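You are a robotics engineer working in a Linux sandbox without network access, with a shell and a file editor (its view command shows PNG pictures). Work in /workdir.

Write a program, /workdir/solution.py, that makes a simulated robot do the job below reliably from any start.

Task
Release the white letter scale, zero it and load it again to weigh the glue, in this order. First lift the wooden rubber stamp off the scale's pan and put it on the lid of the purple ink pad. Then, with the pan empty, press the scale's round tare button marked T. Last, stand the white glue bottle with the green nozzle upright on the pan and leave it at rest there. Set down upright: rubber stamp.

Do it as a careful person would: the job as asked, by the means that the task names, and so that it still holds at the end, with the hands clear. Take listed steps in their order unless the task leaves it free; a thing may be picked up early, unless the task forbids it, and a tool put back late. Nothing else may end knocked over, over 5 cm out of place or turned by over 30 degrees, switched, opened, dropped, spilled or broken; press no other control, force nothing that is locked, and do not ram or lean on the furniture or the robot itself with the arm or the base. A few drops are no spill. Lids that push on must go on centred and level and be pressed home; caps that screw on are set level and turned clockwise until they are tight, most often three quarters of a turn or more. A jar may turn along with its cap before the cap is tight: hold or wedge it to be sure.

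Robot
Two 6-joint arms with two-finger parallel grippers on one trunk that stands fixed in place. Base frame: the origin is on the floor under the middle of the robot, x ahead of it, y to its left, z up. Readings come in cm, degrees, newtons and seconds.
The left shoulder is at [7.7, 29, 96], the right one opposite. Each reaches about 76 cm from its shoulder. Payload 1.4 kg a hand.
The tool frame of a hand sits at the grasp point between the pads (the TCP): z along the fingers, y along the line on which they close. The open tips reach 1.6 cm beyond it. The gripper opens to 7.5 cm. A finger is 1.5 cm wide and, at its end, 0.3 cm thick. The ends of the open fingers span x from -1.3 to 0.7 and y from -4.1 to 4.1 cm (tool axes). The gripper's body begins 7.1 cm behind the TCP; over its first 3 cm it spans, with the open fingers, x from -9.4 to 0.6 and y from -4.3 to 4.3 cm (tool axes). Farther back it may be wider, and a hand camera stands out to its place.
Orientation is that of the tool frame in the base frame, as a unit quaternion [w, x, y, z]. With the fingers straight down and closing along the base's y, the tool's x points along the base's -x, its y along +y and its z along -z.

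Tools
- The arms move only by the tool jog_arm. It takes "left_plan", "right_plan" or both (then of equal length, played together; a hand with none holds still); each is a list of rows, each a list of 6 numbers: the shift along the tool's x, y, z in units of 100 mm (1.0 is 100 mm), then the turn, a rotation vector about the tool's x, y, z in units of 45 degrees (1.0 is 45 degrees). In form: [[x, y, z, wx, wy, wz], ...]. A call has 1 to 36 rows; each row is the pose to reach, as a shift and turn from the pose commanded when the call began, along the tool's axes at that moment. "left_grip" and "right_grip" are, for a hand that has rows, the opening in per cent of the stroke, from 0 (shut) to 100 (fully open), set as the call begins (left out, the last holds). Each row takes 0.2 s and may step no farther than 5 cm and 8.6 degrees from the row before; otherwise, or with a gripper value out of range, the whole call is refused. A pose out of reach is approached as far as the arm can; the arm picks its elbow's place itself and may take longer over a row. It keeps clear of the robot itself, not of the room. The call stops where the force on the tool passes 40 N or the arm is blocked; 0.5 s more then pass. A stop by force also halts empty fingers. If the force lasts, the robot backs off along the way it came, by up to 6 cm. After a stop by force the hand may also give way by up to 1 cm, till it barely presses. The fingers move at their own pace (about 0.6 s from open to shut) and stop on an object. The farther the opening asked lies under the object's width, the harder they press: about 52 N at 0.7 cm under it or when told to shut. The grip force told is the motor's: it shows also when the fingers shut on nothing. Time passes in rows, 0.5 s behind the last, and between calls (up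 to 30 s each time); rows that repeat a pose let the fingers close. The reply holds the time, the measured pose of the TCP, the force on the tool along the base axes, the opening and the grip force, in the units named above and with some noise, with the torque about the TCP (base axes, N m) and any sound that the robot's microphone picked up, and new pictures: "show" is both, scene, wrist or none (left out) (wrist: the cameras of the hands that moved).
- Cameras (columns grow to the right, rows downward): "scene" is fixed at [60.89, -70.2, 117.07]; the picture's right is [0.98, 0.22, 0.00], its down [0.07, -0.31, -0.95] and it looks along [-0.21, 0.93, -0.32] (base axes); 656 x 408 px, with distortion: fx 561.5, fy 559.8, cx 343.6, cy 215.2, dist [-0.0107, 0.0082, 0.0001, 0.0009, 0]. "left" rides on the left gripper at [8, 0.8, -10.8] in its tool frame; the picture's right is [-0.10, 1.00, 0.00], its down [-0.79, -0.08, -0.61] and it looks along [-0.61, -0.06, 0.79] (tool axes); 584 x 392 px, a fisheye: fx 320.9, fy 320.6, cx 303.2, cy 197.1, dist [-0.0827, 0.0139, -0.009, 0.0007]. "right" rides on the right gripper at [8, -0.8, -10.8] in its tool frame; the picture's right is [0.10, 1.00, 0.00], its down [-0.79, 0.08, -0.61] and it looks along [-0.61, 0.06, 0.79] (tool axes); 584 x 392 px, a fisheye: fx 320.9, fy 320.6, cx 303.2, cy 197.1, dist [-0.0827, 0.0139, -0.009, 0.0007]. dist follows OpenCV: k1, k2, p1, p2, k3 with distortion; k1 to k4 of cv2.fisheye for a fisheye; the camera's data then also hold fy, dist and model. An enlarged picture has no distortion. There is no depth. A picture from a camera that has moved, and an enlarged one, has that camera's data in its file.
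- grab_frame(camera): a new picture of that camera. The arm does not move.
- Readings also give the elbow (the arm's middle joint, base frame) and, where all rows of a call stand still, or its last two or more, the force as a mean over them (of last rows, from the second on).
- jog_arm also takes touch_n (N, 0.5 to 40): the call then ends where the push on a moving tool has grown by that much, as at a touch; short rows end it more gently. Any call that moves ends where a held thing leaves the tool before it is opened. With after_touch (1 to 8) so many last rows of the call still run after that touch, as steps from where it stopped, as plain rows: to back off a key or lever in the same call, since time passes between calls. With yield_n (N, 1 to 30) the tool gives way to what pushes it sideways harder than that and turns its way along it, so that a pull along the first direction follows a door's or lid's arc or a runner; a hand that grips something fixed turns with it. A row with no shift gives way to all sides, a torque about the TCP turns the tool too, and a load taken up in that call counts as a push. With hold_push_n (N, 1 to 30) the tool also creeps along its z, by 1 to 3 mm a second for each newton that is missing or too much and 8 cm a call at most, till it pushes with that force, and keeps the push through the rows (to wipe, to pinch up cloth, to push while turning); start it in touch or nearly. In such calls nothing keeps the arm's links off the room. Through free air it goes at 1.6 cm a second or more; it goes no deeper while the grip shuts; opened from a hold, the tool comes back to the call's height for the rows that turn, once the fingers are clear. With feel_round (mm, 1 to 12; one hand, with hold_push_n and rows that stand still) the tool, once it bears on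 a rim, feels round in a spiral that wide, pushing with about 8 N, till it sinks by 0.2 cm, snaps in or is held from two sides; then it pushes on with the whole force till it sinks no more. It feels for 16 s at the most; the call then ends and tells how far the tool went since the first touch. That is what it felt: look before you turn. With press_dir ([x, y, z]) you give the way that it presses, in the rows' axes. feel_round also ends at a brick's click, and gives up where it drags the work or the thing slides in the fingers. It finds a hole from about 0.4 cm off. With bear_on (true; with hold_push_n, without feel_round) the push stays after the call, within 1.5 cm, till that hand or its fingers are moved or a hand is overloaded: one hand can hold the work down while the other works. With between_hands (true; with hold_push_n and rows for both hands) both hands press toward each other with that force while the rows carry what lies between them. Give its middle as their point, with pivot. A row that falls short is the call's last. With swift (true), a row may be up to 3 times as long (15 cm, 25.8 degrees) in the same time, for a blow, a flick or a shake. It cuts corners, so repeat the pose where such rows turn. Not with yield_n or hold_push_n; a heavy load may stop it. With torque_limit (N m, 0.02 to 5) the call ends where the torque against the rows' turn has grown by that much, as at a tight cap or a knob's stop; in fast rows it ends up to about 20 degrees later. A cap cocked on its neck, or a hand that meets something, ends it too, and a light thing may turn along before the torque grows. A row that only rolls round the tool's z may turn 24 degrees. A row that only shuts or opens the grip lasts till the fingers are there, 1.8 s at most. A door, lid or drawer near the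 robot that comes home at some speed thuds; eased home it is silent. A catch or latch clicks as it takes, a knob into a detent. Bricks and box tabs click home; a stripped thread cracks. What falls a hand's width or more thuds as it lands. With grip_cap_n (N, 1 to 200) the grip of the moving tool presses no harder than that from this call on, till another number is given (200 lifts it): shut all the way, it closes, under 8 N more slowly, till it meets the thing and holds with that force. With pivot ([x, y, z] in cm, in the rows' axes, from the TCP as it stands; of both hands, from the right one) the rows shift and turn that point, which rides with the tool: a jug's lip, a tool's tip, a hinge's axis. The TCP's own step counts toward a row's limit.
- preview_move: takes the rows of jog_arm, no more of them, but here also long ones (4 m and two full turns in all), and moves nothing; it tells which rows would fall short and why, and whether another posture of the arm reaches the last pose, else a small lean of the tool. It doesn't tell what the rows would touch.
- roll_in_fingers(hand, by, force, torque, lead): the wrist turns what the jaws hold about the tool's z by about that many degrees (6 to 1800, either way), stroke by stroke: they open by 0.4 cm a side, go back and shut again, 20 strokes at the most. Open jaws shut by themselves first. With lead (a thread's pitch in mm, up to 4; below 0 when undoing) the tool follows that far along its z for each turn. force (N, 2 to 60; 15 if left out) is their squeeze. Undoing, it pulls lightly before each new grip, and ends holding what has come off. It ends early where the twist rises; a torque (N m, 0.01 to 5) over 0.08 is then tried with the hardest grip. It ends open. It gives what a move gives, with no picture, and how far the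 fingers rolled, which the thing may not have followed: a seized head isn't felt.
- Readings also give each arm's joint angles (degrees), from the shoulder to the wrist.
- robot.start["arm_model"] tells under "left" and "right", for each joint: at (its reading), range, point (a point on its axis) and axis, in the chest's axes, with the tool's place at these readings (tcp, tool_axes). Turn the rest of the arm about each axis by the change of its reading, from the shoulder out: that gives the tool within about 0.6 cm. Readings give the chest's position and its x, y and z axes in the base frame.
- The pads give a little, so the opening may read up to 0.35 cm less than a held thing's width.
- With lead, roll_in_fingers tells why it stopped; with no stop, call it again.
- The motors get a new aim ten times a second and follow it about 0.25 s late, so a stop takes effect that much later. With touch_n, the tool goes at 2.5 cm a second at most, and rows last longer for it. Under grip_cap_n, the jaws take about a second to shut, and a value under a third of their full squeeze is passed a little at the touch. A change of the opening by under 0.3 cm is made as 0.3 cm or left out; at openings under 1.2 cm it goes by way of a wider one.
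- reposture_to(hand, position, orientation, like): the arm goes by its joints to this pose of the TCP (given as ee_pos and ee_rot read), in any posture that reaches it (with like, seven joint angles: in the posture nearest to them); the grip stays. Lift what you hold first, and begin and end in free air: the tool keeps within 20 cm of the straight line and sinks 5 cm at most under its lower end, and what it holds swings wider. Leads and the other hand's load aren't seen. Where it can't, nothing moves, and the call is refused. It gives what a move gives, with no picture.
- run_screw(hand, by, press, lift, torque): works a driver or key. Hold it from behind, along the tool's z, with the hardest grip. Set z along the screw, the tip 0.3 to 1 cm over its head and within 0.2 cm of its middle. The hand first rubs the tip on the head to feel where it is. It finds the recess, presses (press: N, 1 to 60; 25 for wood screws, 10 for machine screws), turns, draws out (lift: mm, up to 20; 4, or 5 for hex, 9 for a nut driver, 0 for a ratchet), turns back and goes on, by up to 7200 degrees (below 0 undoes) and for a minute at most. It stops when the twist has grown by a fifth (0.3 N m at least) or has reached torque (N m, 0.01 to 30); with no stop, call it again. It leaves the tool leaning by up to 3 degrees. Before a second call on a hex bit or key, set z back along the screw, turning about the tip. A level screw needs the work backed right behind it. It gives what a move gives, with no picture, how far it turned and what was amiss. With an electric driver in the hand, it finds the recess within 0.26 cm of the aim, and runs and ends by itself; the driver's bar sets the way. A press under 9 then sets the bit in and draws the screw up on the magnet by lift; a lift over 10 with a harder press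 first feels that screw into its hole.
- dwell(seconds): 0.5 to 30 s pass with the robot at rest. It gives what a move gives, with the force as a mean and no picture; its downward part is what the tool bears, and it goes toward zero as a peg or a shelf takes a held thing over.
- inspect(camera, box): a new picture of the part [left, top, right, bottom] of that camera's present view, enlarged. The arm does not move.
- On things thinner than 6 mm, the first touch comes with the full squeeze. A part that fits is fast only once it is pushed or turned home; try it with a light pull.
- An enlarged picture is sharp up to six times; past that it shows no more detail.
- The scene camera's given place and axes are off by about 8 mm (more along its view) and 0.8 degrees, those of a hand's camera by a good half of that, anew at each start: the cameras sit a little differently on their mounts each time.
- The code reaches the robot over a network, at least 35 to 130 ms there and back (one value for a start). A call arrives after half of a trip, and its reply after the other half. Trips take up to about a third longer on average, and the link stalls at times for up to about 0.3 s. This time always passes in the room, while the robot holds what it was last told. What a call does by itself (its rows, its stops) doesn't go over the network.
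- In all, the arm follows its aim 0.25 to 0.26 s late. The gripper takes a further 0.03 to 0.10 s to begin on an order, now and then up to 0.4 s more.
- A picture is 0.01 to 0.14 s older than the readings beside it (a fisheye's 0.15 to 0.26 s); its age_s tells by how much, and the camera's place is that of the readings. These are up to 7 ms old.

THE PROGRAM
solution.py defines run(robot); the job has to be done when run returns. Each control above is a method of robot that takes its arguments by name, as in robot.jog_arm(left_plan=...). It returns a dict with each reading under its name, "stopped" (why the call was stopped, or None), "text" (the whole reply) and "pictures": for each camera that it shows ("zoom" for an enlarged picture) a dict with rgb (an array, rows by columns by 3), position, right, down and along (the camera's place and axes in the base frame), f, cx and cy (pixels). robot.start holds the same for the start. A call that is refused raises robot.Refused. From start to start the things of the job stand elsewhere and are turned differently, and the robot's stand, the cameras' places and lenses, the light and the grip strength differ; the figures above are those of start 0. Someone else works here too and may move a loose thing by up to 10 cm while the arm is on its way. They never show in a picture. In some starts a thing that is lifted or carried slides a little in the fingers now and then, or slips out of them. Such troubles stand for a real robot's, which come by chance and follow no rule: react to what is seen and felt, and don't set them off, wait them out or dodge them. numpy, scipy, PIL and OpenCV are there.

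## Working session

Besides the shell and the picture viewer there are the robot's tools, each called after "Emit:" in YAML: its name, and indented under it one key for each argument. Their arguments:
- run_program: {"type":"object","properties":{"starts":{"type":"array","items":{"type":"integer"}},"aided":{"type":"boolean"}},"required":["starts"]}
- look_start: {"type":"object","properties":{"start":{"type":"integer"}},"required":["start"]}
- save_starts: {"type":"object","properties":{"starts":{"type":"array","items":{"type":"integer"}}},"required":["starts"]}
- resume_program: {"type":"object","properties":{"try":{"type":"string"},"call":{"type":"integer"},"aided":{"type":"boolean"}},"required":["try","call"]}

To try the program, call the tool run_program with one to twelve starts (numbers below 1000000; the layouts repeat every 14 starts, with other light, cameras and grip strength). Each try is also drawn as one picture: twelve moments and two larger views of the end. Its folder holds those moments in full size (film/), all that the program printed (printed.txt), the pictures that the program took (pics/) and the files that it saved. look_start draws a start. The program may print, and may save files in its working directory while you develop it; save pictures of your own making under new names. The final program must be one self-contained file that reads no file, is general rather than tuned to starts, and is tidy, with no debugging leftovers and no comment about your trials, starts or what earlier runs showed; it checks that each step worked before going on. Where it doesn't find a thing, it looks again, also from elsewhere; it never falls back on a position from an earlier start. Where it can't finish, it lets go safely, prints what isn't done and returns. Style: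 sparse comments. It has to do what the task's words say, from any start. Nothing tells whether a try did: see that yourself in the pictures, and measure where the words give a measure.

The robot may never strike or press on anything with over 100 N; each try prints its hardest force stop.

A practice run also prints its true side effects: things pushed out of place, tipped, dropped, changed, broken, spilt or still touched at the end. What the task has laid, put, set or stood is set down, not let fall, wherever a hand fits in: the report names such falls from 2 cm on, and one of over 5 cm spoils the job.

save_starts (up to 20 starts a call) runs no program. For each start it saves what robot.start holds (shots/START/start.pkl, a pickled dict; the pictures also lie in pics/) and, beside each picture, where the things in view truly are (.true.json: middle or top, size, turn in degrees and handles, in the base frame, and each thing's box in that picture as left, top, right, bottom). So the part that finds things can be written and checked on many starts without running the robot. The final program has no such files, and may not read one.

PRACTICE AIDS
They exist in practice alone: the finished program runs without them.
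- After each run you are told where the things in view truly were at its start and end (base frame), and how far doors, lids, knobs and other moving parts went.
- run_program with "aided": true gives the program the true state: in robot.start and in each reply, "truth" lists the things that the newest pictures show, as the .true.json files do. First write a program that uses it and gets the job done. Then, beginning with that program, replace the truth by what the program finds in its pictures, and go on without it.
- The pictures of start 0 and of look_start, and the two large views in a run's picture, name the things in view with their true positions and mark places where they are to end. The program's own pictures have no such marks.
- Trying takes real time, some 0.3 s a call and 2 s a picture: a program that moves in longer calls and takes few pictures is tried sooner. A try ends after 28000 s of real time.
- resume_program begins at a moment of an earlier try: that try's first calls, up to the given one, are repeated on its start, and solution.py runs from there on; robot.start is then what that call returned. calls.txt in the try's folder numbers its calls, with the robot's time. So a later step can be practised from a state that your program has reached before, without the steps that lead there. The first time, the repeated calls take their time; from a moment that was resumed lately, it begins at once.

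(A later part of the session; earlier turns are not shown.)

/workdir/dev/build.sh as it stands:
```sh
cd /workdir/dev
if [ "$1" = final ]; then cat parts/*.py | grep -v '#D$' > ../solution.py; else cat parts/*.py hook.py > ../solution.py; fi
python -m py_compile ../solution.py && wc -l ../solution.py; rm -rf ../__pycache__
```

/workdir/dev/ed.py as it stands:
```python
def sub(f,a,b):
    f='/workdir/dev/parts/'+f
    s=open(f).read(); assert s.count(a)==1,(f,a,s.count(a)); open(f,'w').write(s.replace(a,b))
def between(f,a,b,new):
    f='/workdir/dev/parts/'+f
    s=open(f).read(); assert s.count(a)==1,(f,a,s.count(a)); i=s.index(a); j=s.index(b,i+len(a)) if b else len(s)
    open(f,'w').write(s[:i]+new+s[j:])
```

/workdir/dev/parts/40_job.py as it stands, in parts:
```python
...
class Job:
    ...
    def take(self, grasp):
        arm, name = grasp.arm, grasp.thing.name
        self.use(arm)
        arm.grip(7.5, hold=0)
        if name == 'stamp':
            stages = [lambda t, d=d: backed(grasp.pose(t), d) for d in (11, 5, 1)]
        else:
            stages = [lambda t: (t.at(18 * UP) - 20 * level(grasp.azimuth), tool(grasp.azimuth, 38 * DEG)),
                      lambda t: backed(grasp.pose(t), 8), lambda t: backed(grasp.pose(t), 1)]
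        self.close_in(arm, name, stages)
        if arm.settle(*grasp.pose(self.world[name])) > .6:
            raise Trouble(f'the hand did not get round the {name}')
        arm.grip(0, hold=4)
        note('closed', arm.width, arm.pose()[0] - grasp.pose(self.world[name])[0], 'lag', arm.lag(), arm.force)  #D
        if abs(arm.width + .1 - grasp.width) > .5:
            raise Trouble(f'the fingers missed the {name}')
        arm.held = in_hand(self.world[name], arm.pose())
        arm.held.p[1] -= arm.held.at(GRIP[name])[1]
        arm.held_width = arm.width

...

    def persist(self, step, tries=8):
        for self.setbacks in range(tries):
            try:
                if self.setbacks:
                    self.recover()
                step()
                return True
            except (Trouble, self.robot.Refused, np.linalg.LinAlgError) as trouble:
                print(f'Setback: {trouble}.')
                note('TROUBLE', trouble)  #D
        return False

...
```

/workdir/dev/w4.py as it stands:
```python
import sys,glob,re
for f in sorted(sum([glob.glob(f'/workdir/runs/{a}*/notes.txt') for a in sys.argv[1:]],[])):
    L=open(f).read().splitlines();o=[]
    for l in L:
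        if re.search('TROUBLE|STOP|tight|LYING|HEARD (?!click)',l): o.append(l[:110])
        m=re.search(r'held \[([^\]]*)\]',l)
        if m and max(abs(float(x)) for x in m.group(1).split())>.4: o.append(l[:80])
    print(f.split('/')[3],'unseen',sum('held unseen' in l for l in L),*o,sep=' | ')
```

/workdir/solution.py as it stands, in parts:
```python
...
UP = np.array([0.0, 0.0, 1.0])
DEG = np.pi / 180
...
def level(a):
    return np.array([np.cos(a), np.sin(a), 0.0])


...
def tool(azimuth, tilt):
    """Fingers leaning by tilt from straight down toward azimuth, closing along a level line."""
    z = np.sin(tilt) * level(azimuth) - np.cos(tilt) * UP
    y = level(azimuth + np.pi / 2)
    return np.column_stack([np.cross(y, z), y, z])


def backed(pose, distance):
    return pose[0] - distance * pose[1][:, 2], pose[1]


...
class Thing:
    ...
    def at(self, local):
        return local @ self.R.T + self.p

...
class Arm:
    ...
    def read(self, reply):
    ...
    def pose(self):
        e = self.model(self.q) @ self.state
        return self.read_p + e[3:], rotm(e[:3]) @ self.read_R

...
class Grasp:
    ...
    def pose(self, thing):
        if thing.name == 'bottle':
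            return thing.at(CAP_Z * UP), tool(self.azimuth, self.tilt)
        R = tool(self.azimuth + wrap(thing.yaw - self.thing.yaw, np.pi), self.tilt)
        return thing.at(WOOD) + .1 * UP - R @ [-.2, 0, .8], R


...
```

Emit:
run_program:
  starts: [1,3,5,8,10,12]
  aided: true

```text
start 1: the program ran to its end; ended at 168 s after 167 calls; force stops 0; side effects: none; picture: runs/017_start1/film.png
truly, at the start (base frame, cm): rubber stamp middle [53.5, 12.3, 79.2], turned 50.0 degrees; ink pad middle [57.4, 22.5, 76.6], turned -36.0 degrees; letter scale tare button middle [49.4, -7.8, 77.9], slid to -0.0 (shut 0.0, open 0.2); glue bottle middle [72.1, -0.3, 84.2], turned 105.0 degrees; letter scale pan top [52.9, 3.4, 77.8], turned -45.0 degrees; ink pad lid middle [57.5, 22.6, 77.4], turned to -0.0 degrees (shut 0.0, open 125.0); left table drawer middle [29.5, 32.3, 66.4], slid to 0.0 (shut 0.0, open 31.0); letter scale middle [51.6, 2.1, 76.9], turned -45.0 degrees; long thin paper wedge middle [62.1, 36.5, 76.0], its own corners [[57.3, 35.0, 76.0], [57.9, 33.8, 76.0], [66.7, 38.5, 76.0], [66.3, 38.7, 76.0]], 100% lying open; long wide paper wedge middle [62.5, 37.9, 76.0], its own corners [[57.1, 37.0, 76.1], [57.2, 35.1, 76.0], [67.8, 39.7, 76.1], [57.1, 37.0, 76.1]], 100% lying open; letter middle [36.1, 57.3, 76.0], its own corners [[25.3, 52.6, 76.0], [33.3, 45.9, 76.0], [46.8, 61.9, 76.0], [38.8, 68.7, 76.0]], 100% lying open; paper strip middle [61.5, 42.6, 76.0], its own corners [[58.9, 42.3, 76.0], [63.7, 41.4, 76.0], [64.1, 43.0, 76.0], [59.2, 43.6, 76.0]], 100% lying open; paper strip middle [63.4, 40.0, 76.0], its own corners [[61.4, 38.0, 76.0], [61.4, 38.0, 76.0], [65.1, 41.6, 76.0], [63.4, 40.9, 76.0]], 100% lying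 open; chrysanthemum spray middle [55.9, 45.4, 78.2], turned -45.0 degrees; short paper wedge middle [66.2, 43.0, 76.0], its own corners [[64.0, 42.6, 76.0], [63.9, 40.9, 76.1], [68.5, 44.1, 76.1], [64.0, 42.6, 76.0]], 100% lying open
truly, at the end (base frame, cm): rubber stamp middle [57.9, 22.5, 78.9], turned 51.0 degrees; ink pad middle [57.4, 22.5, 76.6], turned -36.0 degrees; letter scale tare button middle [49.4, -7.8, 77.9], slid to -0.0 (shut 0.0, open 0.2); glue bottle middle [54.2, 2.6, 86.0], turned 106.0 degrees; letter scale pan top [52.9, 3.4, 77.8], turned -45.0 degrees; left table drawer middle [29.5, 32.3, 66.4], slid to 0.0 (shut 0.0, open 31.0); letter middle [36.1, 57.3, 76.0], its own corners [[25.3, 52.6, 76.0], [33.3, 45.9, 76.0], [46.8, 61.9, 76.0], [38.8, 68.7, 76.0]], 100% lying open; glue nozzle middle [54.2, 2.6, 95.3], turned to 0.0 degrees (shut 0.0, open 180.0); ink pad lid middle [57.5, 22.6, 77.4], turned to -0.0 degrees (shut 0.0, open 125.0); long wide paper wedge middle [62.5, 37.9, 76.0], its own corners [[57.1, 37.0, 76.1], [57.2, 35.1, 76.0], [67.8, 39.7, 76.1], [57.1, 37.0, 76.1]], 100% lying open; long thin paper wedge middle [62.1, 36.5, 76.0], its own corners [[57.3, 35.0, 76.0], [57.9, 33.8, 76.0], [66.7, 38.5, 76.0], [66.3, 38.7, 76.0]], 100% lying open
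truly, parts that move: letter scale tare button slides from 0 (shut) to 2 (open) mm: -0 at the start, -0 to 2 on the way, -0 at the end; ink pad lid turns from 0 (shut) to 125 (open) degrees: -0 at the start, -0 to -0 on the way, -0 at the end; left table drawer slides from 0 (shut) to 310 (open) mm: 0 at the start, 0 to 0 on the way, 0 at the end; glue nozzle turns from 0 (shut) to 180 (open) degrees: 0 at the start, 0 to 0 on the way, 0 at the end; right table drawer slides from 0 (shut) to 310 (open) mm: 0 at the start, 0 to 0 on the way, 0 at the end
Setback: the bottle has slipped.
Done.

start 3: the program ran to its end; ended at 161 s after 163 calls; force stops 0; side effects: none; picture: runs/017_start3/film.png
truly, at the start (base frame, cm): rubber stamp middle [53.0, -4.6, 79.2], turned 133.0 degrees; ink pad middle [41.6, 22.9, 76.6], turned -39.0 degrees; letter scale tare button middle [45.9, -11.4, 77.9], slid to -0.0 (shut 0.0, open 0.2); glue bottle middle [62.6, 5.9, 84.2], turned 153.0 degrees; letter scale pan top [49.4, -0.1, 77.8], turned -45.0 degrees; ink pad lid middle [41.7, 23.0, 77.4], turned to -0.0 degrees (shut 0.0, open 125.0); letter scale middle [48.1, -1.4, 76.9], turned -45.0 degrees; left table drawer middle [25.9, 28.8, 66.4], slid to 0.0 (shut 0.0, open 31.0); glue nozzle middle [62.7, 5.9, 93.5], turned to 0.0 degrees (shut 0.0, open 180.0); long thin paper wedge middle [58.5, 33.0, 76.0], its own corners [[53.8, 31.5, 76.0], [54.4, 30.2, 76.0], [63.2, 35.0, 76.0], [62.7, 35.2, 76.0]], 100% lying open; long wide paper wedge middle [58.9, 34.4, 76.0], its own corners [[53.6, 33.5, 76.1], [53.7, 31.6, 76.0], [64.2, 36.2, 76.1], [53.6, 33.5, 76.1]], 100% lying open; paper strip middle [59.9, 36.5, 76.0], its own corners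 [[57.8, 34.4, 76.0], [57.8, 34.4, 76.0], [61.5, 38.1, 76.0], [59.9, 37.4, 76.0]], 100% lying open; paper strip middle [58.0, 39.0, 76.0], its own corners [[55.4, 38.8, 76.0], [60.2, 37.8, 76.0], [60.6, 39.5, 76.0], [55.7, 40.1, 76.0]], 100% lying open; letter middle [32.5, 53.7, 76.0], its own corners [[21.8, 49.1, 76.0], [29.8, 42.3, 76.0], [43.3, 58.4, 76.0], [35.3, 65.2, 76.0]], 100% lying open
truly, at the end (base frame, cm): rubber stamp middle [42.8, 22.3, 78.9], turned 139.0 degrees; ink pad middle [41.6, 22.9, 76.6], turned -39.0 degrees; letter scale tare button middle [45.9, -11.4, 77.9], slid to -0.0 (shut 0.0, open 0.2); glue bottle middle [50.2, 0.4, 86.0], turned 153.0 degrees; letter scale pan top [49.3, -0.1, 77.8], turned -45.0 degrees; ink pad lid middle [41.7, 23.0, 77.4], turned to -0.0 degrees (shut 0.0, open 125.0); letter middle [32.5, 53.7, 76.0], its own corners [[21.8, 49.1, 76.0], [29.8, 42.3, 76.0], [43.3, 58.4, 76.0], [35.3, 65.2, 76.0]], 100% lying open; left table drawer middle [25.9, 28.8, 66.4], slid to 0.0 (shut 0.0, open 31.0); glue nozzle middle [50.2, 0.4, 95.3], turned to 0.0 degrees (shut 0.0, open 180.0); long wide paper wedge middle [58.9, 34.4, 76.0], its own corners [[53.6, 33.5, 76.1], [53.7, 31.6, 76.0], [64.2, 36.2, 76.1], [53.6, 33.5, 76.1]], 100% lying open; long thin paper wedge middle [58.5, 33.0, 76.0], its own corners [[53.8, 31.5, 76.0], [54.4, 30.2, 76.0], [63.2, 35.0, 76.0], [62.7, 35.2, 76.0]], 100% lying open; chrysanthemum spray middle [52.4, 41.8, 78.2], turned -45.0 degrees; paper strip middle [58.0, 39.0, 76.0], its own corners [[55.4, 38.8, 76.0], [60.2, 37.8, 76.0], [60.6, 39.5, 76.0], [55.7, 40.1, 76.0]], 100% lying open; paper strip middle [59.9, 36.5, 76.0], its own corners [[57.8, 34.4, 76.0], [57.8,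 34.4, 76.0], [61.5, 38.1, 76.0], [59.9, 37.4, 76.0]], 100% lying open; letter scale middle [48.1, -1.4, 76.9], turned -45.0 degrees; chrysanthemum spray middle [55.8, 41.3, 78.0], turned -45.0 degrees
truly, parts that move: letter scale tare button slides from 0 (shut) to 2 (open) mm: -0 at the start, -0 to 2 on the way, -0 at the end; ink pad lid turns from 0 (shut) to 125 (open) degrees: -0 at the start, -0 to -0 on the way, -0 at the end; left table drawer slides from 0 (shut) to 310 (open) mm: 0 at the start, 0 to 0 on the way, 0 at the end; glue nozzle turns from 0 (shut) to 180 (open) degrees: 0 at the start, 0 to 0 on the way, 0 at the end; right table drawer slides from 0 (shut) to 310 (open) mm: 0 at the start, 0 to 0 on the way, 0 at the end
Setback: the bottle has slipped.
Done.

start 5: the program ran to its end; ended at 185 s after 193 calls; force stops 0; side effects: none; picture: runs/017_start5/film.png
truly, at the start (base frame, cm): rubber stamp middle [53.2, -1.0, 79.2], turned 8.0 degrees; ink pad middle [48.0, 19.5, 76.6], turned 44.0 degrees; letter scale tare button middle [45.9, -11.4, 77.9], slid to -0.0 (shut 0.0, open 0.2); glue bottle middle [62.3, 14.9, 84.2], turned 35.0 degrees; letter scale pan top [49.4, -0.1, 77.8], turned -45.0 degrees; ink pad lid middle [47.9, 19.6, 77.4], turned to -0.0 degrees (shut 0.0, open 125.0); letter scale middle [48.1, -1.4, 76.9], turned -45.0 degrees; glue nozzle middle [62.3, 14.9, 93.5], turned to 0.0 degrees (shut 0.0, open 180.0); left table drawer middle [25.9, 28.8, 66.4], slid to 0.0 (shut 0.0, open 31.0); long thin paper wedge middle [58.5, 33.0, 76.0], its own corners [[53.8, 31.5, 76.0], [54.4, 30.3, 76.0], [63.1, 35.0, 76.0], [62.7, 35.2, 76.0]], 100% lying open; long wide paper wedge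 middle [58.9, 34.4, 76.0], its own corners [[53.6, 33.5, 76.1], [53.7, 31.6, 76.0], [64.2, 36.2, 76.1], [53.6, 33.5, 76.1]], 100% lying open; paper strip middle [59.9, 36.5, 76.0], its own corners [[57.8, 34.5, 76.0], [57.8, 34.5, 76.0], [61.5, 38.1, 76.0], [59.9, 37.4, 76.0]], 100% lying open; paper strip middle [58.0, 39.1, 76.0], its own corners [[55.4, 38.8, 76.0], [60.2, 37.9, 76.0], [60.6, 39.5, 76.0], [55.7, 40.1, 76.0]], 100% lying open; paper scrap middle [60.7, 35.6, 76.0], its own corners [[60.0, 35.4, 76.0], [60.0, 35.4, 76.0], [61.2, 35.4, 76.0], [60.4, 36.2, 76.0]], 100% lying open; letter middle [32.5, 53.8, 76.0], its own corners [[21.7, 49.1, 76.0], [29.8, 42.3, 76.0], [43.3, 58.4, 76.0], [35.2, 65.2, 76.0]], 100% lying open
truly, at the end (base frame, cm): rubber stamp middle [48.0, 19.9, 78.9], turned 35.0 degrees; ink pad middle [48.0, 19.5, 76.6], turned 44.0 degrees; letter scale tare button middle [45.9, -11.4, 77.9], slid to -0.0 (shut 0.0, open 0.2); glue bottle middle [49.5, -0.4, 86.0], turned 51.0 degrees; letter scale pan top [49.4, -0.1, 77.8], turned -45.0 degrees; letter middle [32.5, 53.8, 76.0], its own corners [[21.7, 49.1, 76.0], [29.8, 42.3, 76.0], [43.3, 58.4, 76.0], [35.2, 65.2, 76.0]], 100% lying open; left table drawer middle [25.9, 28.8, 66.4], slid to 0.0 (shut 0.0, open 31.0); ink pad lid middle [47.9, 19.6, 77.4], turned to -0.0 degrees (shut 0.0, open 125.0); glue nozzle middle [49.5, -0.4, 95.3], turned to 0.0 degrees (shut 0.0, open 180.0); long wide paper wedge middle [58.9, 34.4, 76.0], its own corners [[53.6, 33.5, 76.1], [53.7, 31.6, 76.0], [64.2, 36.2, 76.1], [53.6, 33.5, 76.1]], 100% lying open; long thin paper wedge middle [58.5, 33.0, 76.0], its own corners [[53.8, 31.5, 76.0], [54.4, 30.3, 76.0], [63.1, 35.0, 76.0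], [62.7, 35.2, 76.0]], 100% lying open; chrysanthemum spray middle [52.3, 41.9, 78.2], turned -45.0 degrees; paper strip middle [58.0, 39.1, 76.0], its own corners [[55.4, 38.8, 76.0], [60.2, 37.9, 76.0], [60.6, 39.5, 76.0], [55.7, 40.1, 76.0]], 100% lying open; paper strip middle [59.9, 36.5, 76.0], its own corners [[57.8, 34.5, 76.0], [57.8, 34.5, 76.0], [61.5, 38.1, 76.0], [59.9, 37.4, 76.0]], 100% lying open; paper scrap middle [60.7, 35.6, 76.0], its own corners [[60.0, 35.4, 76.0], [60.0, 35.4, 76.0], [61.2, 35.4, 76.0], [60.4, 36.2, 76.0]], 100% lying open; letter scale middle [48.1, -1.4, 76.9], turned -45.0 degrees
truly, parts that move: letter scale tare button slides from 0 (shut) to 2 (open) mm: -0 at the start, -0 to 2 on the way, -0 at the end; ink pad lid turns from 0 (shut) to 125 (open) degrees: -0 at the start, -0 to -0 on the way, -0 at the end; glue nozzle turns from 0 (shut) to 180 (open) degrees: 0 at the start, 0 to 0 on the way, 0 at the end; left table drawer slides from 0 (shut) to 310 (open) mm: 0 at the start, 0 to 0 on the way, 0 at the end; right table drawer slides from 0 (shut) to 310 (open) mm: 0 at the start, 0 to 0 on the way, 0 at the end
Setback: the bottle has slipped.
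Setback: the bottle has slipped.
Done.

start 8: the program ran to its end; ended at 193 s after 192 calls; force stops 0; side effects: none; picture: runs/017_start8/film.png
truly, at the start (base frame, cm): rubber stamp middle [47.0, 7.5, 79.2], turned -151.0 degrees; ink pad middle [56.8, 18.6, 76.6], turned 158.0 degrees; letter scale tare button middle [45.9, -11.4, 77.9], slid to -0.0 (shut 0.0, open 0.2); glue bottle middle [66.6, 11.2, 84.2], turned -21.0 degrees; letter scale pan top [49.4, -0.1, 77.8], turned -45.0 degrees; letter scale middle [48.1, -1.4, 76.9], turned -45.0 degrees; ink pad lid middle [56.8, 18.5, 77.4], turned to -0.0 degrees (shut 0.0, open 125.0); left table drawer middle [25.9, 28.8, 66.4], slid to 0.0 (shut 0.0, open 31.0); glue nozzle middle [66.6, 11.2, 93.5], turned to 0.0 degrees (shut 0.0, open 180.0); long thin paper wedge middle [58.5, 33.0, 76.0], its own corners [[53.8, 31.5, 76.0], [54.4, 30.2, 76.0], [63.2, 35.0, 76.0], [62.7, 35.2, 76.0]], 100% lying open; long wide paper wedge middle [58.9, 34.4, 76.0], its own corners [[53.6, 33.5, 76.1], [53.7, 31.6, 76.0], [64.2, 36.2, 76.1], [53.6, 33.5, 76.1]], 100% lying open; paper strip middle [59.9, 36.5, 76.0], its own corners [[57.8, 34.4, 76.0], [57.8, 34.4, 76.0], [61.5, 38.1, 76.0], [59.9, 37.4, 76.0]], 100% lying open; paper strip middle [58.0, 39.0, 76.0], its own corners [[55.4, 38.8, 76.0], [60.2, 37.8, 76.0], [60.6, 39.5, 76.0], [55.7, 40.1, 76.0]], 100% lying open; letter middle [32.5, 53.7, 76.0], its own corners [[21.8, 49.1, 76.0], [29.8, 42.3, 76.0], [43.3, 58.4, 76.0], [35.3, 65.2, 76.0]], 100% lying open
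truly, at the end (base frame, cm): rubber stamp middle [57.2, 18.8, 78.9], turned -134.0 degrees; ink pad middle [56.8, 18.6, 76.6], turned 158.0 degrees; letter scale tare button middle [45.9, -11.4, 77.9], slid to -0.0 (shut 0.0, open 0.2); glue bottle middle [50.0, 0.6, 86.0], turned -28.0 degrees; letter scale pan top [49.4, -0.1, 77.8], turned -45.0 degrees; letter middle [32.5, 53.7, 76.0], its own corners [[21.8, 49.1, 76.0], [29.8, 42.3, 76.0], [43.3, 58.4, 76.0], [35.3, 65.2, 76.0]], 100% lying open; left table drawer middle [25.9, 28.8, 66.4], slid to 0.0 (shut 0.0, open 31.0); glue nozzle middle [50.0, 0.6, 95.3], turned to 0.0 degrees (shut 0.0, open 180.0); long wide paper wedge middle [58.9, 34.4, 76.0], its own corners [[53.6, 33.5, 76.1], [53.7, 31.6, 76.0], [64.2, 36.2, 76.1], [53.6, 33.5, 76.1]], 100% lying open; long thin paper wedge middle [58.5, 33.0, 76.0], its own corners [[53.8, 31.5, 76.0], [54.4, 30.2, 76.0], [63.2, 35.0, 76.0], [62.7, 35.2, 76.0]], 100% lying open; ink pad lid middle [56.8, 18.5, 77.4], turned to -0.0 degrees (shut 0.0, open 125.0); chrysanthemum spray middle [52.4, 41.8, 78.2], turned -45.0 degrees; paper strip middle [58.0, 39.0, 76.0], its own corners [[55.4, 38.8, 76.0], [60.2, 37.8, 76.0], [60.6, 39.5, 76.0], [55.7, 40.1, 76.0]], 100% lying open; paper strip middle [59.9, 36.5, 76.0], its own corners [[57.8, 34.4, 76.0], [57.8, 34.4, 76.0], [61.5, 38.1, 76.0], [59.9, 37.4, 76.0]], 100% lying open; chrysanthemum spray middle [55.8, 41.3, 78.0], turned -45.0 degrees; short paper wedge middle [62.7, 39.4, 76.0], its own corners [[60.5, 39.0, 76.0], [60.4, 37.4, 76.1], [65.0, 40.6, 76.1], [60.5, 39.0, 76.0]], 100% lying open
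truly, parts that move: letter scale tare button slides from 0 (shut) to 2 (open) mm: -0 at the start, -0 to 2 on the way, -0 at the end; ink pad lid turns from 0 (shut) to 125 (open) degrees: -0 at the start, -0 to -0 on the way, -0 at the end; left table drawer slides from 0 (shut) to 310 (open) mm: 0 at the start, 0 to 0 on the way, 0 at the end; glue nozzle turns from 0 (shut) to 180 (open) degrees: 0 at the start, 0 to 0 on the way, 0 at the end; right table drawer slides from 0 (shut) to 310 (open) mm: 0 at the start, 0 to 0 on the way, 0 at the end
Setback: the bottle has slipped.
Setback: the bottle has slipped.
Done.

start 10: the program ran to its end; ended at 166 s after 168 calls; force stops 0; side effects: none; picture: runs/017_start10/film.png
truly, at the start (base frame, cm): rubber stamp middle [62.4, -3.0, 79.2], turned 34.0 degrees; ink pad middle [61.9, 21.8, 76.6], turned -48.0 degrees; letter scale tare button middle [53.0, -11.4, 77.9], slid to -0.0 (shut 0.0, open 0.2); glue bottle middle [69.8, 9.7, 84.2], turned -75.0 degrees; letter scale pan top [56.4, -0.1, 77.8], turned -45.0 degrees; letter scale middle [55.2, -1.4, 76.9], turned -45.0 degrees; left table drawer middle [33.0, 28.8, 66.4], slid to 0.0 (shut 0.0, open 31.0); ink pad lid middle [62.1, 21.9, 77.4], turned to -0.0 degrees (shut 0.0, open 125.0); glue nozzle middle [69.8, 9.7, 93.5], turned to 0.0 degrees (shut 0.0, open 180.0)
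truly, at the end (base frame, cm): rubber stamp middle [62.0, 22.0, 78.9], turned 53.0 degrees; ink pad middle [61.9, 21.8, 76.6], turned -48.0 degrees; letter scale tare button middle [53.0, -11.4, 77.9], slid to -0.0 (shut 0.0, open 0.2); glue bottle middle [57.1, 0.3, 86.0], turned -77.0 degrees; letter scale pan top [56.4, -0.1, 77.8], turned -45.0 degrees; left table drawer middle [33.0, 28.8, 66.4], slid to 0.0 (shut 0.0, open 31.0); letter middle [39.6, 53.7, 76.0], its own corners [[28.8, 49.1, 76.0], [36.9, 42.3, 76.0], [50.4, 58.4, 76.0], [42.3, 65.2, 76.0]], 100% lying open; glue nozzle middle [57.1, 0.3, 95.3], turned to 0.0 degrees (shut 0.0, open 180.0); ink pad lid middle [62.1, 21.9, 77.4], turned to -0.0 degrees (shut 0.0, open 125.0)
truly, parts that move: letter scale tare button slides from 0 (shut) to 2 (open) mm: -0 at the start, -0 to 2 on the way, -0 at the end; left table drawer slides from 0 (shut) to 310 (open) mm: 0 at the start, 0 to 0 on the way, 0 at the end; ink pad lid turns from 0 (shut) to 125 (open) degrees: -0 at the start, -0 to -0 on the way, -0 at the end; glue nozzle turns from 0 (shut) to 180 (open) degrees: 0 at the start, 0 to 0 on the way, 0 at the end; right table drawer slides from 0 (shut) to 310 (open) mm: 0 at the start, 0 to 0 on the way, 0 at the end
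Setback: the bottle has slipped.
Done.

start 12: the program ran to its end; ended at 164 s after 181 calls; force stops 0; side effects: none; picture: runs/017_start12/film.png
truly, at the start (base frame, cm): rubber stamp middle [59.1, -4.1, 79.2], turned -132.0 degrees; ink pad middle [60.8, 15.9, 76.6], turned -46.0 degrees; letter scale tare button middle [49.4, -14.9, 77.9], slid to -0.0 (shut 0.0, open 0.2); glue bottle middle [67.9, 2.9, 84.2], turned 39.0 degrees; letter scale pan top [52.9, -3.7, 77.8], turned -45.0 degrees; letter scale middle [51.6, -4.9, 76.9], turned -45.0 degrees; left table drawer middle [29.5, 25.2, 66.4], slid to 0.0 (shut 0.0, open 31.0); ink pad lid middle [60.9, 16.0, 77.4], turned to -0.0 degrees (shut 0.0, open 125.0); glue nozzle middle [67.9, 2.9, 93.5], turned to 0.0 degrees (shut 0.0, open 180.0); long thin paper wedge middle [62.0, 29.5, 76.0], its own corners [[57.3, 28.0, 76.0], [57.9, 26.7, 76.0], [66.7, 31.5, 76.0], [66.3, 31.7, 76.0]], 100% lying open; long wide paper wedge middle [62.5, 30.9, 76.0], its own corners [[57.1, 30.0, 76.1], [57.2, 28.1, 76.0], [67.7, 32.6, 76.1], [57.1, 30.0, 76.1]], 100% lying open; letter middle [36.0, 50.2, 76.0], its own corners [[25.3, 45.5, 76.0], [33.3, 38.8, 76.0], [46.8, 54.9, 76.0], [38.8, 61.6, 76.0]], 100% lying open
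truly, at the end (base frame, cm): rubber stamp middle [61.4, 16.0, 78.9], turned -118.0 degrees; ink pad middle [60.8, 15.9, 76.6], turned -46.0 degrees; letter scale tare button middle [49.4, -14.9, 77.9], slid to -0.0 (shut 0.0, open 0.2); glue bottle middle [53.1, -3.5, 86.0], turned 40.0 degrees; letter scale pan top [52.9, -3.7, 77.8], turned -45.0 degrees; letter middle [36.0, 50.2, 76.0], its own corners [[25.3, 45.5, 76.0], [33.3, 38.8, 76.0], [46.8, 54.9, 76.0], [38.8, 61.6, 76.0]], 100% lying open; left table drawer middle [29.5, 25.2, 66.4], slid to 0.0 (shut 0.0, open 31.0); glue nozzle middle [53.1, -3.5, 95.3], turned to 0.0 degrees (shut 0.0, open 180.0); long wide paper wedge middle [62.5, 30.9, 76.0], its own corners [[57.1, 30.0, 76.1], [57.2, 28.1, 76.0], [67.7, 32.6, 76.1], [57.1, 30.0, 76.1]], 100% lying open; chrysanthemum spray middle [55.9, 38.3, 78.2], turned -45.0 degrees; long thin paper wedge middle [62.0, 29.5, 76.0], its own corners [[57.3, 28.0, 76.0], [57.9, 26.7, 76.0], [66.7, 31.5, 76.0], [66.3, 31.7, 76.0]], 100% lying open; paper strip middle [61.5, 35.5, 76.0], its own corners [[58.9, 35.3, 76.0], [63.7, 34.3, 76.0], [64.1, 36.0, 76.0], [59.2, 36.5, 76.0]], 100% lying open; paper scrap middle [62.7, 33.4, 76.0], its own corners [[61.9, 33.1, 76.0], [62.0, 31.9, 76.0], [63.4, 34.1, 76.0], [63.4, 34.2, 76.0]], 100% lying open; ink pad lid middle [60.9, 16.0, 77.4], turned to -0.0 degrees (shut 0.0, open 125.0); paper strip middle [63.4, 32.9, 76.0], its own corners [[61.4, 30.9, 76.0], [61.4, 30.9, 76.0], [65.1, 34.6, 76.0], [63.4, 33.9, 76.0]], 100% lying open; letter scale middle [51.6, -4.9, 76.9], turned -45.0 degrees
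truly, parts that move: letter scale tare button slides from 0 (shut) to 2 (open) mm: -0 at the start, -0 to 2 on the way, -0 at the end; left table drawer slides from 0 (shut) to 310 (open) mm: 0 at the start, 0 to 0 on the way, 0 at the end; ink pad lid turns from 0 (shut) to 125 (open) degrees: -0 at the start, -0 to -0 on the way, -0 at the end; glue nozzle turns from 0 (shut) to 180 (open) degrees: 0 at the start, 0 to 0 on the way, 0 at the end; right table drawer slides from 0 (shut) to 310 (open) mm: 0 at the start, 0 to 0 on the way, 0 at the end
Setback: the bottle has slipped.
Done.
```

```bash
cd /workdir; python dev/w4.py 017 | cut -c1-700; grep -A14 "TEST DROP stamp" runs/017_start3/notes.txt | cut -c1-170
```

```text
017_start1 | unseen | 0 | [106|104] TROUBLE TEST DROP bottle [67.32  0.3  78.44] | [109|108] TROUBLE the bottle has slipped
017_start10 | unseen | 0 | [30|28] TROUBLE TEST DROP stamp [60.53  1.46 76.93] | [34|32] held [ 0.    0.01 -0.42] [-0.04 -1.02  0.1 ] 0.93 0.66 | [107|104] TROUBLE TEST DROP bottle [67.49  9.39 78.09] | [110|108] STOP left stopped in row 2 (left hand): the held thing left the tool; the commanded pose is now the  | [110|108] TROUBLE the bottle has slipped | [133|137] tight route 0.45
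017_start12 | unseen | 1 | [27|25] TROUBLE TEST DROP stamp [58.92 -2.74 79.45] | [31|30] held [-0.05 -0.09 -1.73] [-0.86  0.81 -1.16] 0.82 0.86 | [118|109] TROUBLE TEST DROP bottle [61.52 -0.01 79.14] | [123|115] TROUBLE the bottle has slipped
017_start3 | unseen | 2 | [35|34] TROUBLE TEST DROP stamp [48.97  5.92 79.29] | [41|42] held [-0.01  0.01 -1.14] [-0.01  2.89 -0.48] 0.93 0.64 | [101|104] held [-0.3   0.42  0.1 ] [0.06 0.19 2.2 ] 0.97 0.35 | [103|106] held [-0.29  0.43  0.1 ] [0.04 0.12 2.22] 0.97 0.35 | [105|107] held [-0.3   0.41  0.1 ] [0.02 0.17 2.16] 1.00 0.35 | [105|107] TROUBLE TEST DROP bottle [63.96  3.8  78.77] | [108|111] TROUBLE the bottle has slipped
017_start5 | unseen | 0 | [32|30] TROUBLE TEST DROP stamp [51.27  9.35 79.82] | [36|34] held [-0.03 -0.03 -1.33] [-0.79  1.91 -0.23] 0.96 0.70 | [108|102] TROUBLE TEST DROP bottle [62.93 10.06 79.05] | [111|106] TROUBLE the bottle has slipped | [130|128] STOP left stopped in row 3 (left hand): the held thing left the tool; the commanded pose is now the  | [130|128] TROUBLE the bottle has slipped
017_start8 | unseen | 0 | [27|27] TROUBLE TEST DROP stamp [49.6  11.34 78.46] | [31|31] held [-0.07 -0.04 -1.88] [ 0.52  1.   -1.81] 1.00 0.87 | [98|98] held [ 0.06 -0.08 -0.58] [ 0.09 -0.29 -0.32] 0.89 0.35 | [99|100] STOP left stopped in row 3 (left hand): the held thing left the tool; the commanded pose is now the m | [99|100] TROUBLE the bottle has slipped | [133|132] TROUBLE TEST DROP bottle [64.58  8.94 77.63] | [136|136] TROUBLE the bottle has slipped
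[35|34] TROUBLE TEST DROP stamp [48.97  5.92 79.29]
[39|40] look left ok0 pad=NONE e1.8
[39|40] held unseen
[39|40] carry [-4.93 12.11 -0.25] lag 0.57 [ 4.1 -3.5 -2.3] 2.26 z 3.35 true 1.90
[41|42] look left ok0 pad=[42.5 22.2 76. ] y141 a0.55 s0.41 e1.9
[41|42] held [-0.01  0.01 -1.14] [-0.01  2.89 -0.48] 0.93 0.64
[41|42] carry [-3.41  7.86  0.99] lag 0.54 [ 5.6 -1.8 -1.9] 2.26 z 2.11 true 1.80
[43|44] look left ok1 pad=[42.5 22.2 76. ] y140 a0.52 s0.39 e1.8
[43|44] held [ 0.   -0.03  0.11] [-0.34  0.03 -0.5 ] 0.76 0.64
[43|44] carry [-3.12  7.72  0.3 ] lag 0.75 [-2.   0.1 -1.9] 2.26 z 2.80 true 2.50
[45|47] look left ok1 pad=[42.6 22.1 76. ] y140 a0.69 s0.47 e1.9
[45|47] held [ 0.01 -0.    0.13] [-0.6  -0.08 -0.37] 0.70 0.63
[45|47] carry [-2.01  3.71 -0.59] lag 0.28 [ 5.8 -1.8 -2. ] 2.26 z 3.71 true 3.20
[47|49] look left ok1 pad=[43.5 21.3 76. ] y140 a0.94 s0.78 e1.8
[47|49] held unseen
```

```bash
cd /workdir; for r in 012_start30 012_start31 012_start38 015_start215; do echo == $r; grep -v rubber runs/$r/notes.txt | grep -B7 -m1 TROUBLE | cut -c1-150; done; echo; grep -B5 -A3 STOP runs/017_start5/notes.txt | cut -c1-150;  grep -B5 -A3 STOP runs/017_start8/notes.txt | cut -c1-150
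```

```text
== 012_start30
[2|0] look scene ok1 stamp=[57.4  1.  80. ] y130 a0.94 s1.00
[2|0] plan stamp 1.78 left 2.40 -20.48 38.00
[6|7] look left ok1 e2.2
[9|8] tips left [ 0.28  0.18 -0.27] 0.02 [0.6  0.62]
[9|8] look left ok1 e2.4
[12|11] look left ok1 stamp=[57.9  0.4 80. ] y132 a0.87 s1.00 e3.0
[16|15] look left ok1 stamp=[59.8 -5.2 80. ] y132 a0.91 s1.00 e2.9
[16|15] TROUBLE the stamp has moved
== 012_start31
[2|0] look scene ok1 stamp=[52.7 -5.7 78. ] y134 a1.00 s1.00
[2|0] plan stamp 1.79 left 2.40 -8.75 38.00
[6|7] look left ok1 e0.6
[9|8] tips left [-0.27  0.05  0.4 ] 0.00 [0.6  0.61]
[9|8] look left ok1 e0.9
[12|12] look left ok1 stamp=[52.6 -5.  78. ] y132 a0.77 s1.00 e1.4
[14|14] look left ok1 stamp=[47.  -6.7 78. ] y138 a0.98 s0.93 e1.5
[14|14] TROUBLE the stamp has moved
== 012_start38
[2|0] look scene ok1 stamp=[64.4 -2.2 78.4] y33 a1.00 s1.00
[2|0] plan stamp 0.92 left 5.20 -18.05 50.00
[6|7] look left ok1 e4.0
[9|8] tips left [ 0.21 -0.26 -0.49] 0.02 [0.58 0.61]
[9|8] look left ok1 e4.0
[12|12] look left ok1 stamp=[64.2 -2.  78.4] y31 a0.94 s1.00 e3.3
[15|14] look left ok1 stamp=[59.3  3.9 78.4] y21 a0.83 s1.00 e3.1
[15|14] TROUBLE the stamp has moved
== 015_start215
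[2|0] look scene ok1 stamp=[55.1 -3.2 77.7] y5 a0.99 s1.00
[2|0] plan stamp 1.61 left 2.40 39.01 38.00
[6|8] look left ok1 e3.1
[9|9] tips left [ 0.31  0.08 -0.59] 0.01 [0.59 0.6 ]
[9|9] look left ok1 e3.2
[12|13] look left ok1 stamp=[55.4 -3.5 77.7] y6 a0.89 s1.00 e3.2
[15|16] look left ok1 stamp=[50.4  1.6 77.7] y2 a0.97 s1.00 e3.3
[15|16] TROUBLE the stamp has moved

[127|125] closed 2.77 [ 0.08  0.05 -0.04] lag -0.34 [-3.2  2.   1.6]
[127|125] carry [-11.66 -12.97   3.1 ] lag -0.34 [-3.2  2.   1.6] 2.77 z -0.00 true 0.00
[129|126] look left ok0 e3.1
[129|126] held [ 0.15 -0.18  0.18] [ 0.43 -0.72 -0.23] 0.95 0.35
[129|126] carry [-11.16 -13.12   2.92] lag 2.23 [ 0.4  0.4 -4.3] 2.77 z 0.21 true -0.10
[130|128] STOP left stopped in row 3 (left hand): the held thing left the tool; the commanded pose is now the measured one [ 0.8 -0.1 -0.1]
[130|128] TROUBLE the bottle has slipped
[134|133] look left ok0 bottle=[61.8 10.9 76.6] y55 a0.96 s0.48 e3.3
[134|133] plan bottle 1.73 left 2.85 0.00 72.00
[96|97] closed 2.79 [-0.05 -0.03 -0.04] lag -0.55 [-3.8  1.8  1.1]
[96|97] carry [-17.28 -11.23   3.1 ] lag -0.55 [-3.8  1.8  1.1] 2.79 z -0.00 true 0.00
[98|98] look left ok0 e3.4
[98|98] held [ 0.06 -0.08 -0.58] [ 0.09 -0.29 -0.32] 0.89 0.35
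[98|98] carry [-17.   -11.34   3.39] lag 1.98 [-1.3  0.3 -3. ] 2.79 z -0.28 true 0.00
[99|100] STOP left stopped in row 3 (left hand): the held thing left the tool; the commanded pose is now the measured one [ 2.6 -0.6 -0.6]
[99|100] TROUBLE the bottle has slipped
[101|101] down [-0.05  0.05  3.12] lag -0.43 [0.5 0.7 2.1] z 3.13 true 0.00
[103|102] down [0.11 0.01 3.12] lag -1.04 [-2.6  0.   1.4] z 3.13 true 0.00
```

```bash
cd /workdir/dev; cp hook.py hook_drop.py; cp hook_plain.py hook.py; python - <<'E'
from ed import *
sub('40_job.py',"""            stages = [lambda t: (t.at(18 * UP) - 20 * level(grasp.azimuth), tool(grasp.azimuth, 38 * DEG)),
                      lambda t: backed(grasp.pose(t), 8), lambda t: backed(grasp.pose(t), 1)]
""","""            stages = [lambda t: (t.at(18 * UP) - 20 * level(grasp.azimuth), tool(grasp.azimuth, 38 * DEG))]
            stages += [lambda t, d=d: backed(grasp.pose(t), d) for d in (8, 4.5, 1)]
""")
sub('40_job.py',"def persist(self, step, tries=8):","def persist(self, step, tries=10):")
E
sh build.sh final; cd ..; grep -n -E "note\(|report\(|truth|open\(|pickle|#D" solution.py; python - <<'E'
import re
s=open('/workdir/solution.py').read()
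print(re.findall(r'\n\n\n\n+\S+',s), max(map(len,s.splitlines())))
E
md5sum solution.py
```

```text
1365 ../solution.py
[] 120
e9cdbf00b037f37f9bd7239b4f4586a8  solution.py
```

Emit:
run_program:
  starts: [1000,1001,1002,1003,1004,1005,1006,1007,1008,1009,1010,1011]

```text
start 1000: the program ran to its end; ended at 305 s after 291 calls; force stops 0; side effects: none; picture: runs/018_start1000/film.png
truly, at the start (base frame, cm): rubber stamp middle [61.4, -2.1, 79.2], turned 114.0 degrees; ink pad middle [60.6, 15.1, 76.6], turned 121.0 degrees; letter scale tare button middle [49.4, -14.9, 77.9], slid to -0.0 (shut 0.0, open 0.2); glue bottle middle [67.0, 3.9, 84.2], turned -153.0 degrees; letter scale pan top [52.9, -3.7, 77.8], turned -45.0 degrees; letter scale middle [51.6, -4.9, 76.9], turned -45.0 degrees; left table drawer middle [29.5, 25.2, 66.4], slid to 0.0 (shut 0.0, open 31.0); ink pad lid middle [60.5, 15.0, 77.4], turned to -0.0 degrees (shut 0.0, open 125.0); glue nozzle middle [67.0, 3.9, 93.5], turned to 0.0 degrees (shut 0.0, open 180.0); long thin paper wedge middle [62.0, 29.5, 76.0], its own corners [[57.3, 28.0, 76.0], [57.9, 26.7, 76.0], [66.7, 31.5, 76.0], [66.3, 31.7, 76.0]], 100% lying open; long wide paper wedge middle [62.5, 30.9, 76.0], its own corners [[57.1, 30.0, 76.1], [57.2, 28.1, 76.0], [67.7, 32.6, 76.1], [57.1, 30.0, 76.1]], 100% lying open; paper scrap middle [62.7, 33.4, 76.0], its own corners [[61.9, 33.1, 76.0], [62.0, 31.9, 76.0], [63.4, 34.1, 76.0], [63.4, 34.2, 76.0]], 100% lying open; paper strip middle [63.4, 32.9, 76.0], its own corners [[61.4, 30.9, 76.0], [61.4, 30.9, 76.0], [65.1, 34.6, 76.0], [63.4, 33.9, 76.0]], 100% lying open; paper strip middle [61.5, 35.5, 76.0], its own corners [[58.9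, 35.3, 76.0], [63.7, 34.3, 76.0], [64.1, 36.0, 76.0], [59.2, 36.5, 76.0]], 100% lying open; letter middle [36.0, 50.2, 76.0], its own corners [[25.3, 45.5, 76.0], [33.3, 38.8, 76.0], [46.8, 54.9, 76.0], [38.8, 61.6, 76.0]], 100% lying open
truly, at the end (base frame, cm): rubber stamp middle [62.1, 15.2, 78.9], turned 106.0 degrees; ink pad middle [60.5, 15.1, 76.6], turned 121.0 degrees; letter scale tare button middle [49.5, -14.9, 77.9], slid to -0.0 (shut 0.0, open 0.2); glue bottle middle [67.0, 3.9, 84.2], turned -153.0 degrees; letter scale pan top [52.9, -3.6, 77.8], turned -45.0 degrees; letter middle [36.0, 50.2, 76.0], its own corners [[25.3, 45.5, 76.0], [33.3, 38.8, 76.0], [46.8, 54.9, 76.0], [38.8, 61.6, 76.0]], 100% lying open; left table drawer middle [29.5, 25.2, 66.4], slid to 0.0 (shut 0.0, open 31.0); long wide paper wedge middle [62.5, 30.9, 76.0], its own corners [[57.1, 30.0, 76.1], [57.2, 28.1, 76.0], [67.7, 32.6, 76.1], [57.1, 30.0, 76.1]], 100% lying open; chrysanthemum spray middle [55.9, 38.3, 78.2], turned -45.0 degrees; long thin paper wedge middle [62.0, 29.5, 76.0], its own corners [[57.3, 28.0, 76.0], [57.9, 26.7, 76.0], [66.7, 31.5, 76.0], [66.3, 31.7, 76.0]], 100% lying open; paper strip middle [61.5, 35.5, 76.0], its own corners [[58.9, 35.3, 76.0], [63.7, 34.3, 76.0], [64.1, 36.0, 76.0], [59.2, 36.5, 76.0]], 100% lying open; paper scrap middle [62.7, 33.4, 76.0], its own corners [[61.9, 33.1, 76.0], [62.0, 31.9, 76.0], [63.4, 34.1, 76.0], [63.4, 34.2, 76.0]], 100% lying open; ink pad lid middle [60.4, 15.0, 77.4], turned to -0.0 degrees (shut 0.0, open 125.0); letter scale middle [51.6, -4.9, 76.9], turned -45.0 degrees; paper strip middle [63.4, 32.9, 76.0], its own corners [[61.4, 30.9, 76.0], [61.4, 30.9, 76.0], [65.1, 34.6, 76.0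], [63.4, 33.9, 76.0]], 100% lying open
truly, parts that move: letter scale tare button slides from 0 (shut) to 2 (open) mm: -0 at the start, -0 to -0 on the way, -0 at the end; left table drawer slides from 0 (shut) to 310 (open) mm: 0 at the start, 0 to 0 on the way, 0 at the end; ink pad lid turns from 0 (shut) to 125 (open) degrees: -0 at the start, -0 to -0 on the way, -0 at the end; glue nozzle turns from 0 (shut) to 180 (open) degrees: 0 at the start, 0 to 0 on the way, 0 at the end; right table drawer slides from 0 (shut) to 310 (open) mm: 0 at the start, 0 to 0 on the way, 0 at the end
Setback: the button did not click.
Setback: the button did not click.
Setback: the button did not click.
Setback: the button did not click.
Setback: the button did not click.
Setback: the button did not click.
Setback: the button did not click.
Setback: the button did not click.
Setback: the button did not click.
Setback: the button did not click.
Not done: press the tare button; stand the glue on the pan; leave both upright in their places.

start 1001: the program ran to its end; ended at 147 s after 133 calls; force stops 0; side effects: none; picture: runs/018_start1001/film.png
truly, at the start (base frame, cm): rubber stamp middle [57.8, 6.6, 79.2], turned -141.0 degrees; ink pad middle [55.2, 22.7, 76.6], turned 128.0 degrees; letter scale tare button middle [49.4, -7.8, 77.9], slid to -0.0 (shut 0.0, open 0.2); glue bottle middle [67.9, 12.8, 84.2], turned 161.0 degrees; letter scale pan top [52.9, 3.4, 77.8], turned -45.0 degrees; ink pad lid middle [55.1, 22.6, 77.4], turned to -0.0 degrees (shut 0.0, open 125.0); letter scale middle [51.6, 2.1, 76.9], turned -45.0 degrees; left table drawer middle [29.4, 32.3, 66.4], slid to 0.0 (shut 0.0, open 31.0); glue nozzle middle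 [67.9, 12.8, 93.5], turned to 0.0 degrees (shut 0.0, open 180.0); long thin paper wedge middle [62.0, 36.5, 76.0], its own corners [[57.3, 35.1, 76.0], [57.9, 33.8, 76.0], [66.7, 38.5, 76.0], [66.3, 38.8, 76.0]], 100% lying open; long wide paper wedge middle [62.5, 37.9, 76.0], its own corners [[57.1, 37.1, 76.1], [57.2, 35.2, 76.0], [67.7, 39.7, 76.1], [57.1, 37.1, 76.1]], 100% lying open; letter middle [36.0, 57.3, 76.0], its own corners [[25.3, 52.6, 76.0], [33.3, 45.9, 76.0], [46.8, 62.0, 76.0], [38.8, 68.7, 76.0]], 100% lying open; paper strip middle [61.5, 42.6, 76.0], its own corners [[58.9, 42.4, 76.0], [63.7, 41.4, 76.0], [64.1, 43.1, 76.0], [59.2, 43.6, 76.0]], 100% lying open; paper strip middle [63.4, 40.0, 76.0], its own corners [[61.4, 38.0, 76.0], [61.4, 38.0, 76.0], [65.1, 41.6, 76.0], [63.4, 40.9, 76.0]], 100% lying open
truly, at the end (base frame, cm): rubber stamp middle [55.7, 22.5, 78.9], turned -129.0 degrees; ink pad middle [55.2, 22.7, 76.6], turned 128.0 degrees; letter scale tare button middle [49.4, -7.8, 77.9], slid to -0.0 (shut 0.0, open 0.2); glue bottle middle [53.7, 3.0, 86.0], turned 163.0 degrees; letter scale pan top [52.9, 3.4, 77.8], turned -45.0 degrees; left table drawer middle [29.4, 32.3, 66.4], slid to 0.0 (shut 0.0, open 31.0); letter middle [36.0, 57.3, 76.0], its own corners [[25.3, 52.6, 76.0], [33.3, 45.9, 76.0], [46.8, 62.0, 76.0], [38.8, 68.7, 76.0]], 100% lying open; ink pad lid middle [55.1, 22.6, 77.4], turned to -0.0 degrees (shut 0.0, open 125.0); glue nozzle middle [53.7, 3.0, 95.3], turned to 0.0 degrees (shut 0.0, open 180.0); long wide paper wedge middle [62.5, 37.9, 76.0], its own corners [[57.1, 37.1, 76.1], [57.2, 35.2, 76.0], [67.7, 39.7, 76.1], [57.1, 37.1, 76.1]], 100% lying open; long thin paper wedge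 middle [62.0, 36.5, 76.0], its own corners [[57.3, 35.1, 76.0], [57.9, 33.8, 76.0], [66.7, 38.5, 76.0], [66.3, 38.8, 76.0]], 100% lying open
truly, parts that move: letter scale tare button slides from 0 (shut) to 2 (open) mm: -0 at the start, -0 to 2 on the way, -0 at the end; ink pad lid turns from 0 (shut) to 125 (open) degrees: -0 at the start, -0 to -0 on the way, -0 at the end; left table drawer slides from 0 (shut) to 310 (open) mm: 0 at the start, 0 to 0 on the way, 0 at the end; glue nozzle turns from 0 (shut) to 180 (open) degrees: 0 at the start, 0 to 0 on the way, 0 at the end; right table drawer slides from 0 (shut) to 310 (open) mm: 0 at the start, 0 to 0 on the way, 0 at the end
Setback: the stamp has moved.
Done.

start 1002: the program ran to its end; ended at 142 s after 132 calls; force stops 0; side effects: none; picture: runs/018_start1002/film.png
truly, at the start (base frame, cm): rubber stamp middle [47.0, 7.5, 79.2], turned -151.0 degrees; ink pad middle [56.8, 18.6, 76.6], turned 158.0 degrees; letter scale tare button middle [45.9, -11.4, 77.9], slid to -0.0 (shut 0.0, open 0.2); glue bottle middle [66.6, 11.2, 84.2], turned -21.0 degrees; letter scale pan top [49.4, -0.1, 77.8], turned -45.0 degrees; letter scale middle [48.1, -1.4, 76.9], turned -45.0 degrees; left table drawer middle [25.9, 28.8, 66.4], slid to 0.0 (shut 0.0, open 31.0); ink pad lid middle [56.8, 18.5, 77.4], turned to -0.0 degrees (shut 0.0, open 125.0); glue nozzle middle [66.6, 11.2, 93.5], turned to 0.0 degrees (shut 0.0, open 180.0); long thin paper wedge middle [58.5, 33.0, 76.0], its own corners [[53.8, 31.5, 76.0], [54.4, 30.2, 76.0], [63.2, 35.0, 76.0], [62.7, 35.2, 76.0]], 100% lying open; long wide paper wedge middle [58.9, 34.4, 76.0], its own corners [[53.6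, 33.5, 76.1], [53.7, 31.6, 76.0], [64.2, 36.2, 76.1], [53.6, 33.5, 76.1]], 100% lying open; paper strip middle [59.9, 36.5, 76.0], its own corners [[57.8, 34.4, 76.0], [57.8, 34.4, 76.0], [61.5, 38.1, 76.0], [59.9, 37.4, 76.0]], 100% lying open; paper strip middle [58.0, 39.0, 76.0], its own corners [[55.4, 38.8, 76.0], [60.2, 37.8, 76.0], [60.6, 39.5, 76.0], [55.7, 40.1, 76.0]], 100% lying open; letter middle [32.5, 53.7, 76.0], its own corners [[21.8, 49.1, 76.0], [29.8, 42.3, 76.0], [43.3, 58.4, 76.0], [35.3, 65.2, 76.0]], 100% lying open
truly, at the end (base frame, cm): rubber stamp middle [57.7, 18.6, 78.9], turned -132.0 degrees; ink pad middle [56.8, 18.6, 76.6], turned 158.0 degrees; letter scale tare button middle [45.9, -11.4, 77.9], slid to -0.0 (shut 0.0, open 0.2); glue bottle middle [49.9, -0.5, 86.0], turned -24.0 degrees; letter scale pan top [49.4, -0.1, 77.8], turned -45.0 degrees; letter middle [32.5, 53.7, 76.0], its own corners [[21.8, 49.1, 76.0], [29.8, 42.3, 76.0], [43.3, 58.4, 76.0], [35.3, 65.2, 76.0]], 100% lying open; left table drawer middle [25.9, 28.8, 66.4], slid to 0.0 (shut 0.0, open 31.0); glue nozzle middle [49.9, -0.5, 95.3], turned to 0.0 degrees (shut 0.0, open 180.0); long wide paper wedge middle [58.9, 34.4, 76.0], its own corners [[53.6, 33.5, 76.1], [53.7, 31.6, 76.0], [64.2, 36.2, 76.1], [53.6, 33.5, 76.1]], 100% lying open; long thin paper wedge middle [58.5, 33.0, 76.0], its own corners [[53.8, 31.5, 76.0], [54.4, 30.2, 76.0], [63.2, 35.0, 76.0], [62.7, 35.2, 76.0]], 100% lying open; ink pad lid middle [56.8, 18.5, 77.4], turned to -0.0 degrees (shut 0.0, open 125.0); chrysanthemum spray middle [52.4, 41.8, 78.2], turned -45.0 degrees; paper strip middle [58.0, 39.0, 76.0], its own corners [[55.4, 38.8, 76.0], [60.2, 37.8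, 76.0], [60.6, 39.5, 76.0], [55.7, 40.1, 76.0]], 100% lying open; paper strip middle [59.9, 36.5, 76.0], its own corners [[57.8, 34.4, 76.0], [57.8, 34.4, 76.0], [61.5, 38.1, 76.0], [59.9, 37.4, 76.0]], 100% lying open; chrysanthemum spray middle [55.8, 41.3, 78.0], turned -45.0 degrees; short paper wedge middle [62.7, 39.4, 76.0], its own corners [[60.5, 39.0, 76.0], [60.4, 37.4, 76.1], [65.0, 40.6, 76.1], [60.5, 39.0, 76.0]], 100% lying open
truly, parts that move: letter scale tare button slides from 0 (shut) to 2 (open) mm: -0 at the start, -0 to 2 on the way, -0 at the end; left table drawer slides from 0 (shut) to 310 (open) mm: 0 at the start, 0 to 0 on the way, 0 at the end; ink pad lid turns from 0 (shut) to 125 (open) degrees: -0 at the start, -0 to -0 on the way, -0 at the end; glue nozzle turns from 0 (shut) to 180 (open) degrees: 0 at the start, 0 to 0 on the way, 0 at the end; right table drawer slides from 0 (shut) to 310 (open) mm: 0 at the start, 0 to 0 on the way, 0 at the end
Setback: the stamp has moved.
Done.

start 1003: the program ran to its end; ended at 138 s after 126 calls; force stops 0; side effects: none; picture: runs/018_start1003/film.png
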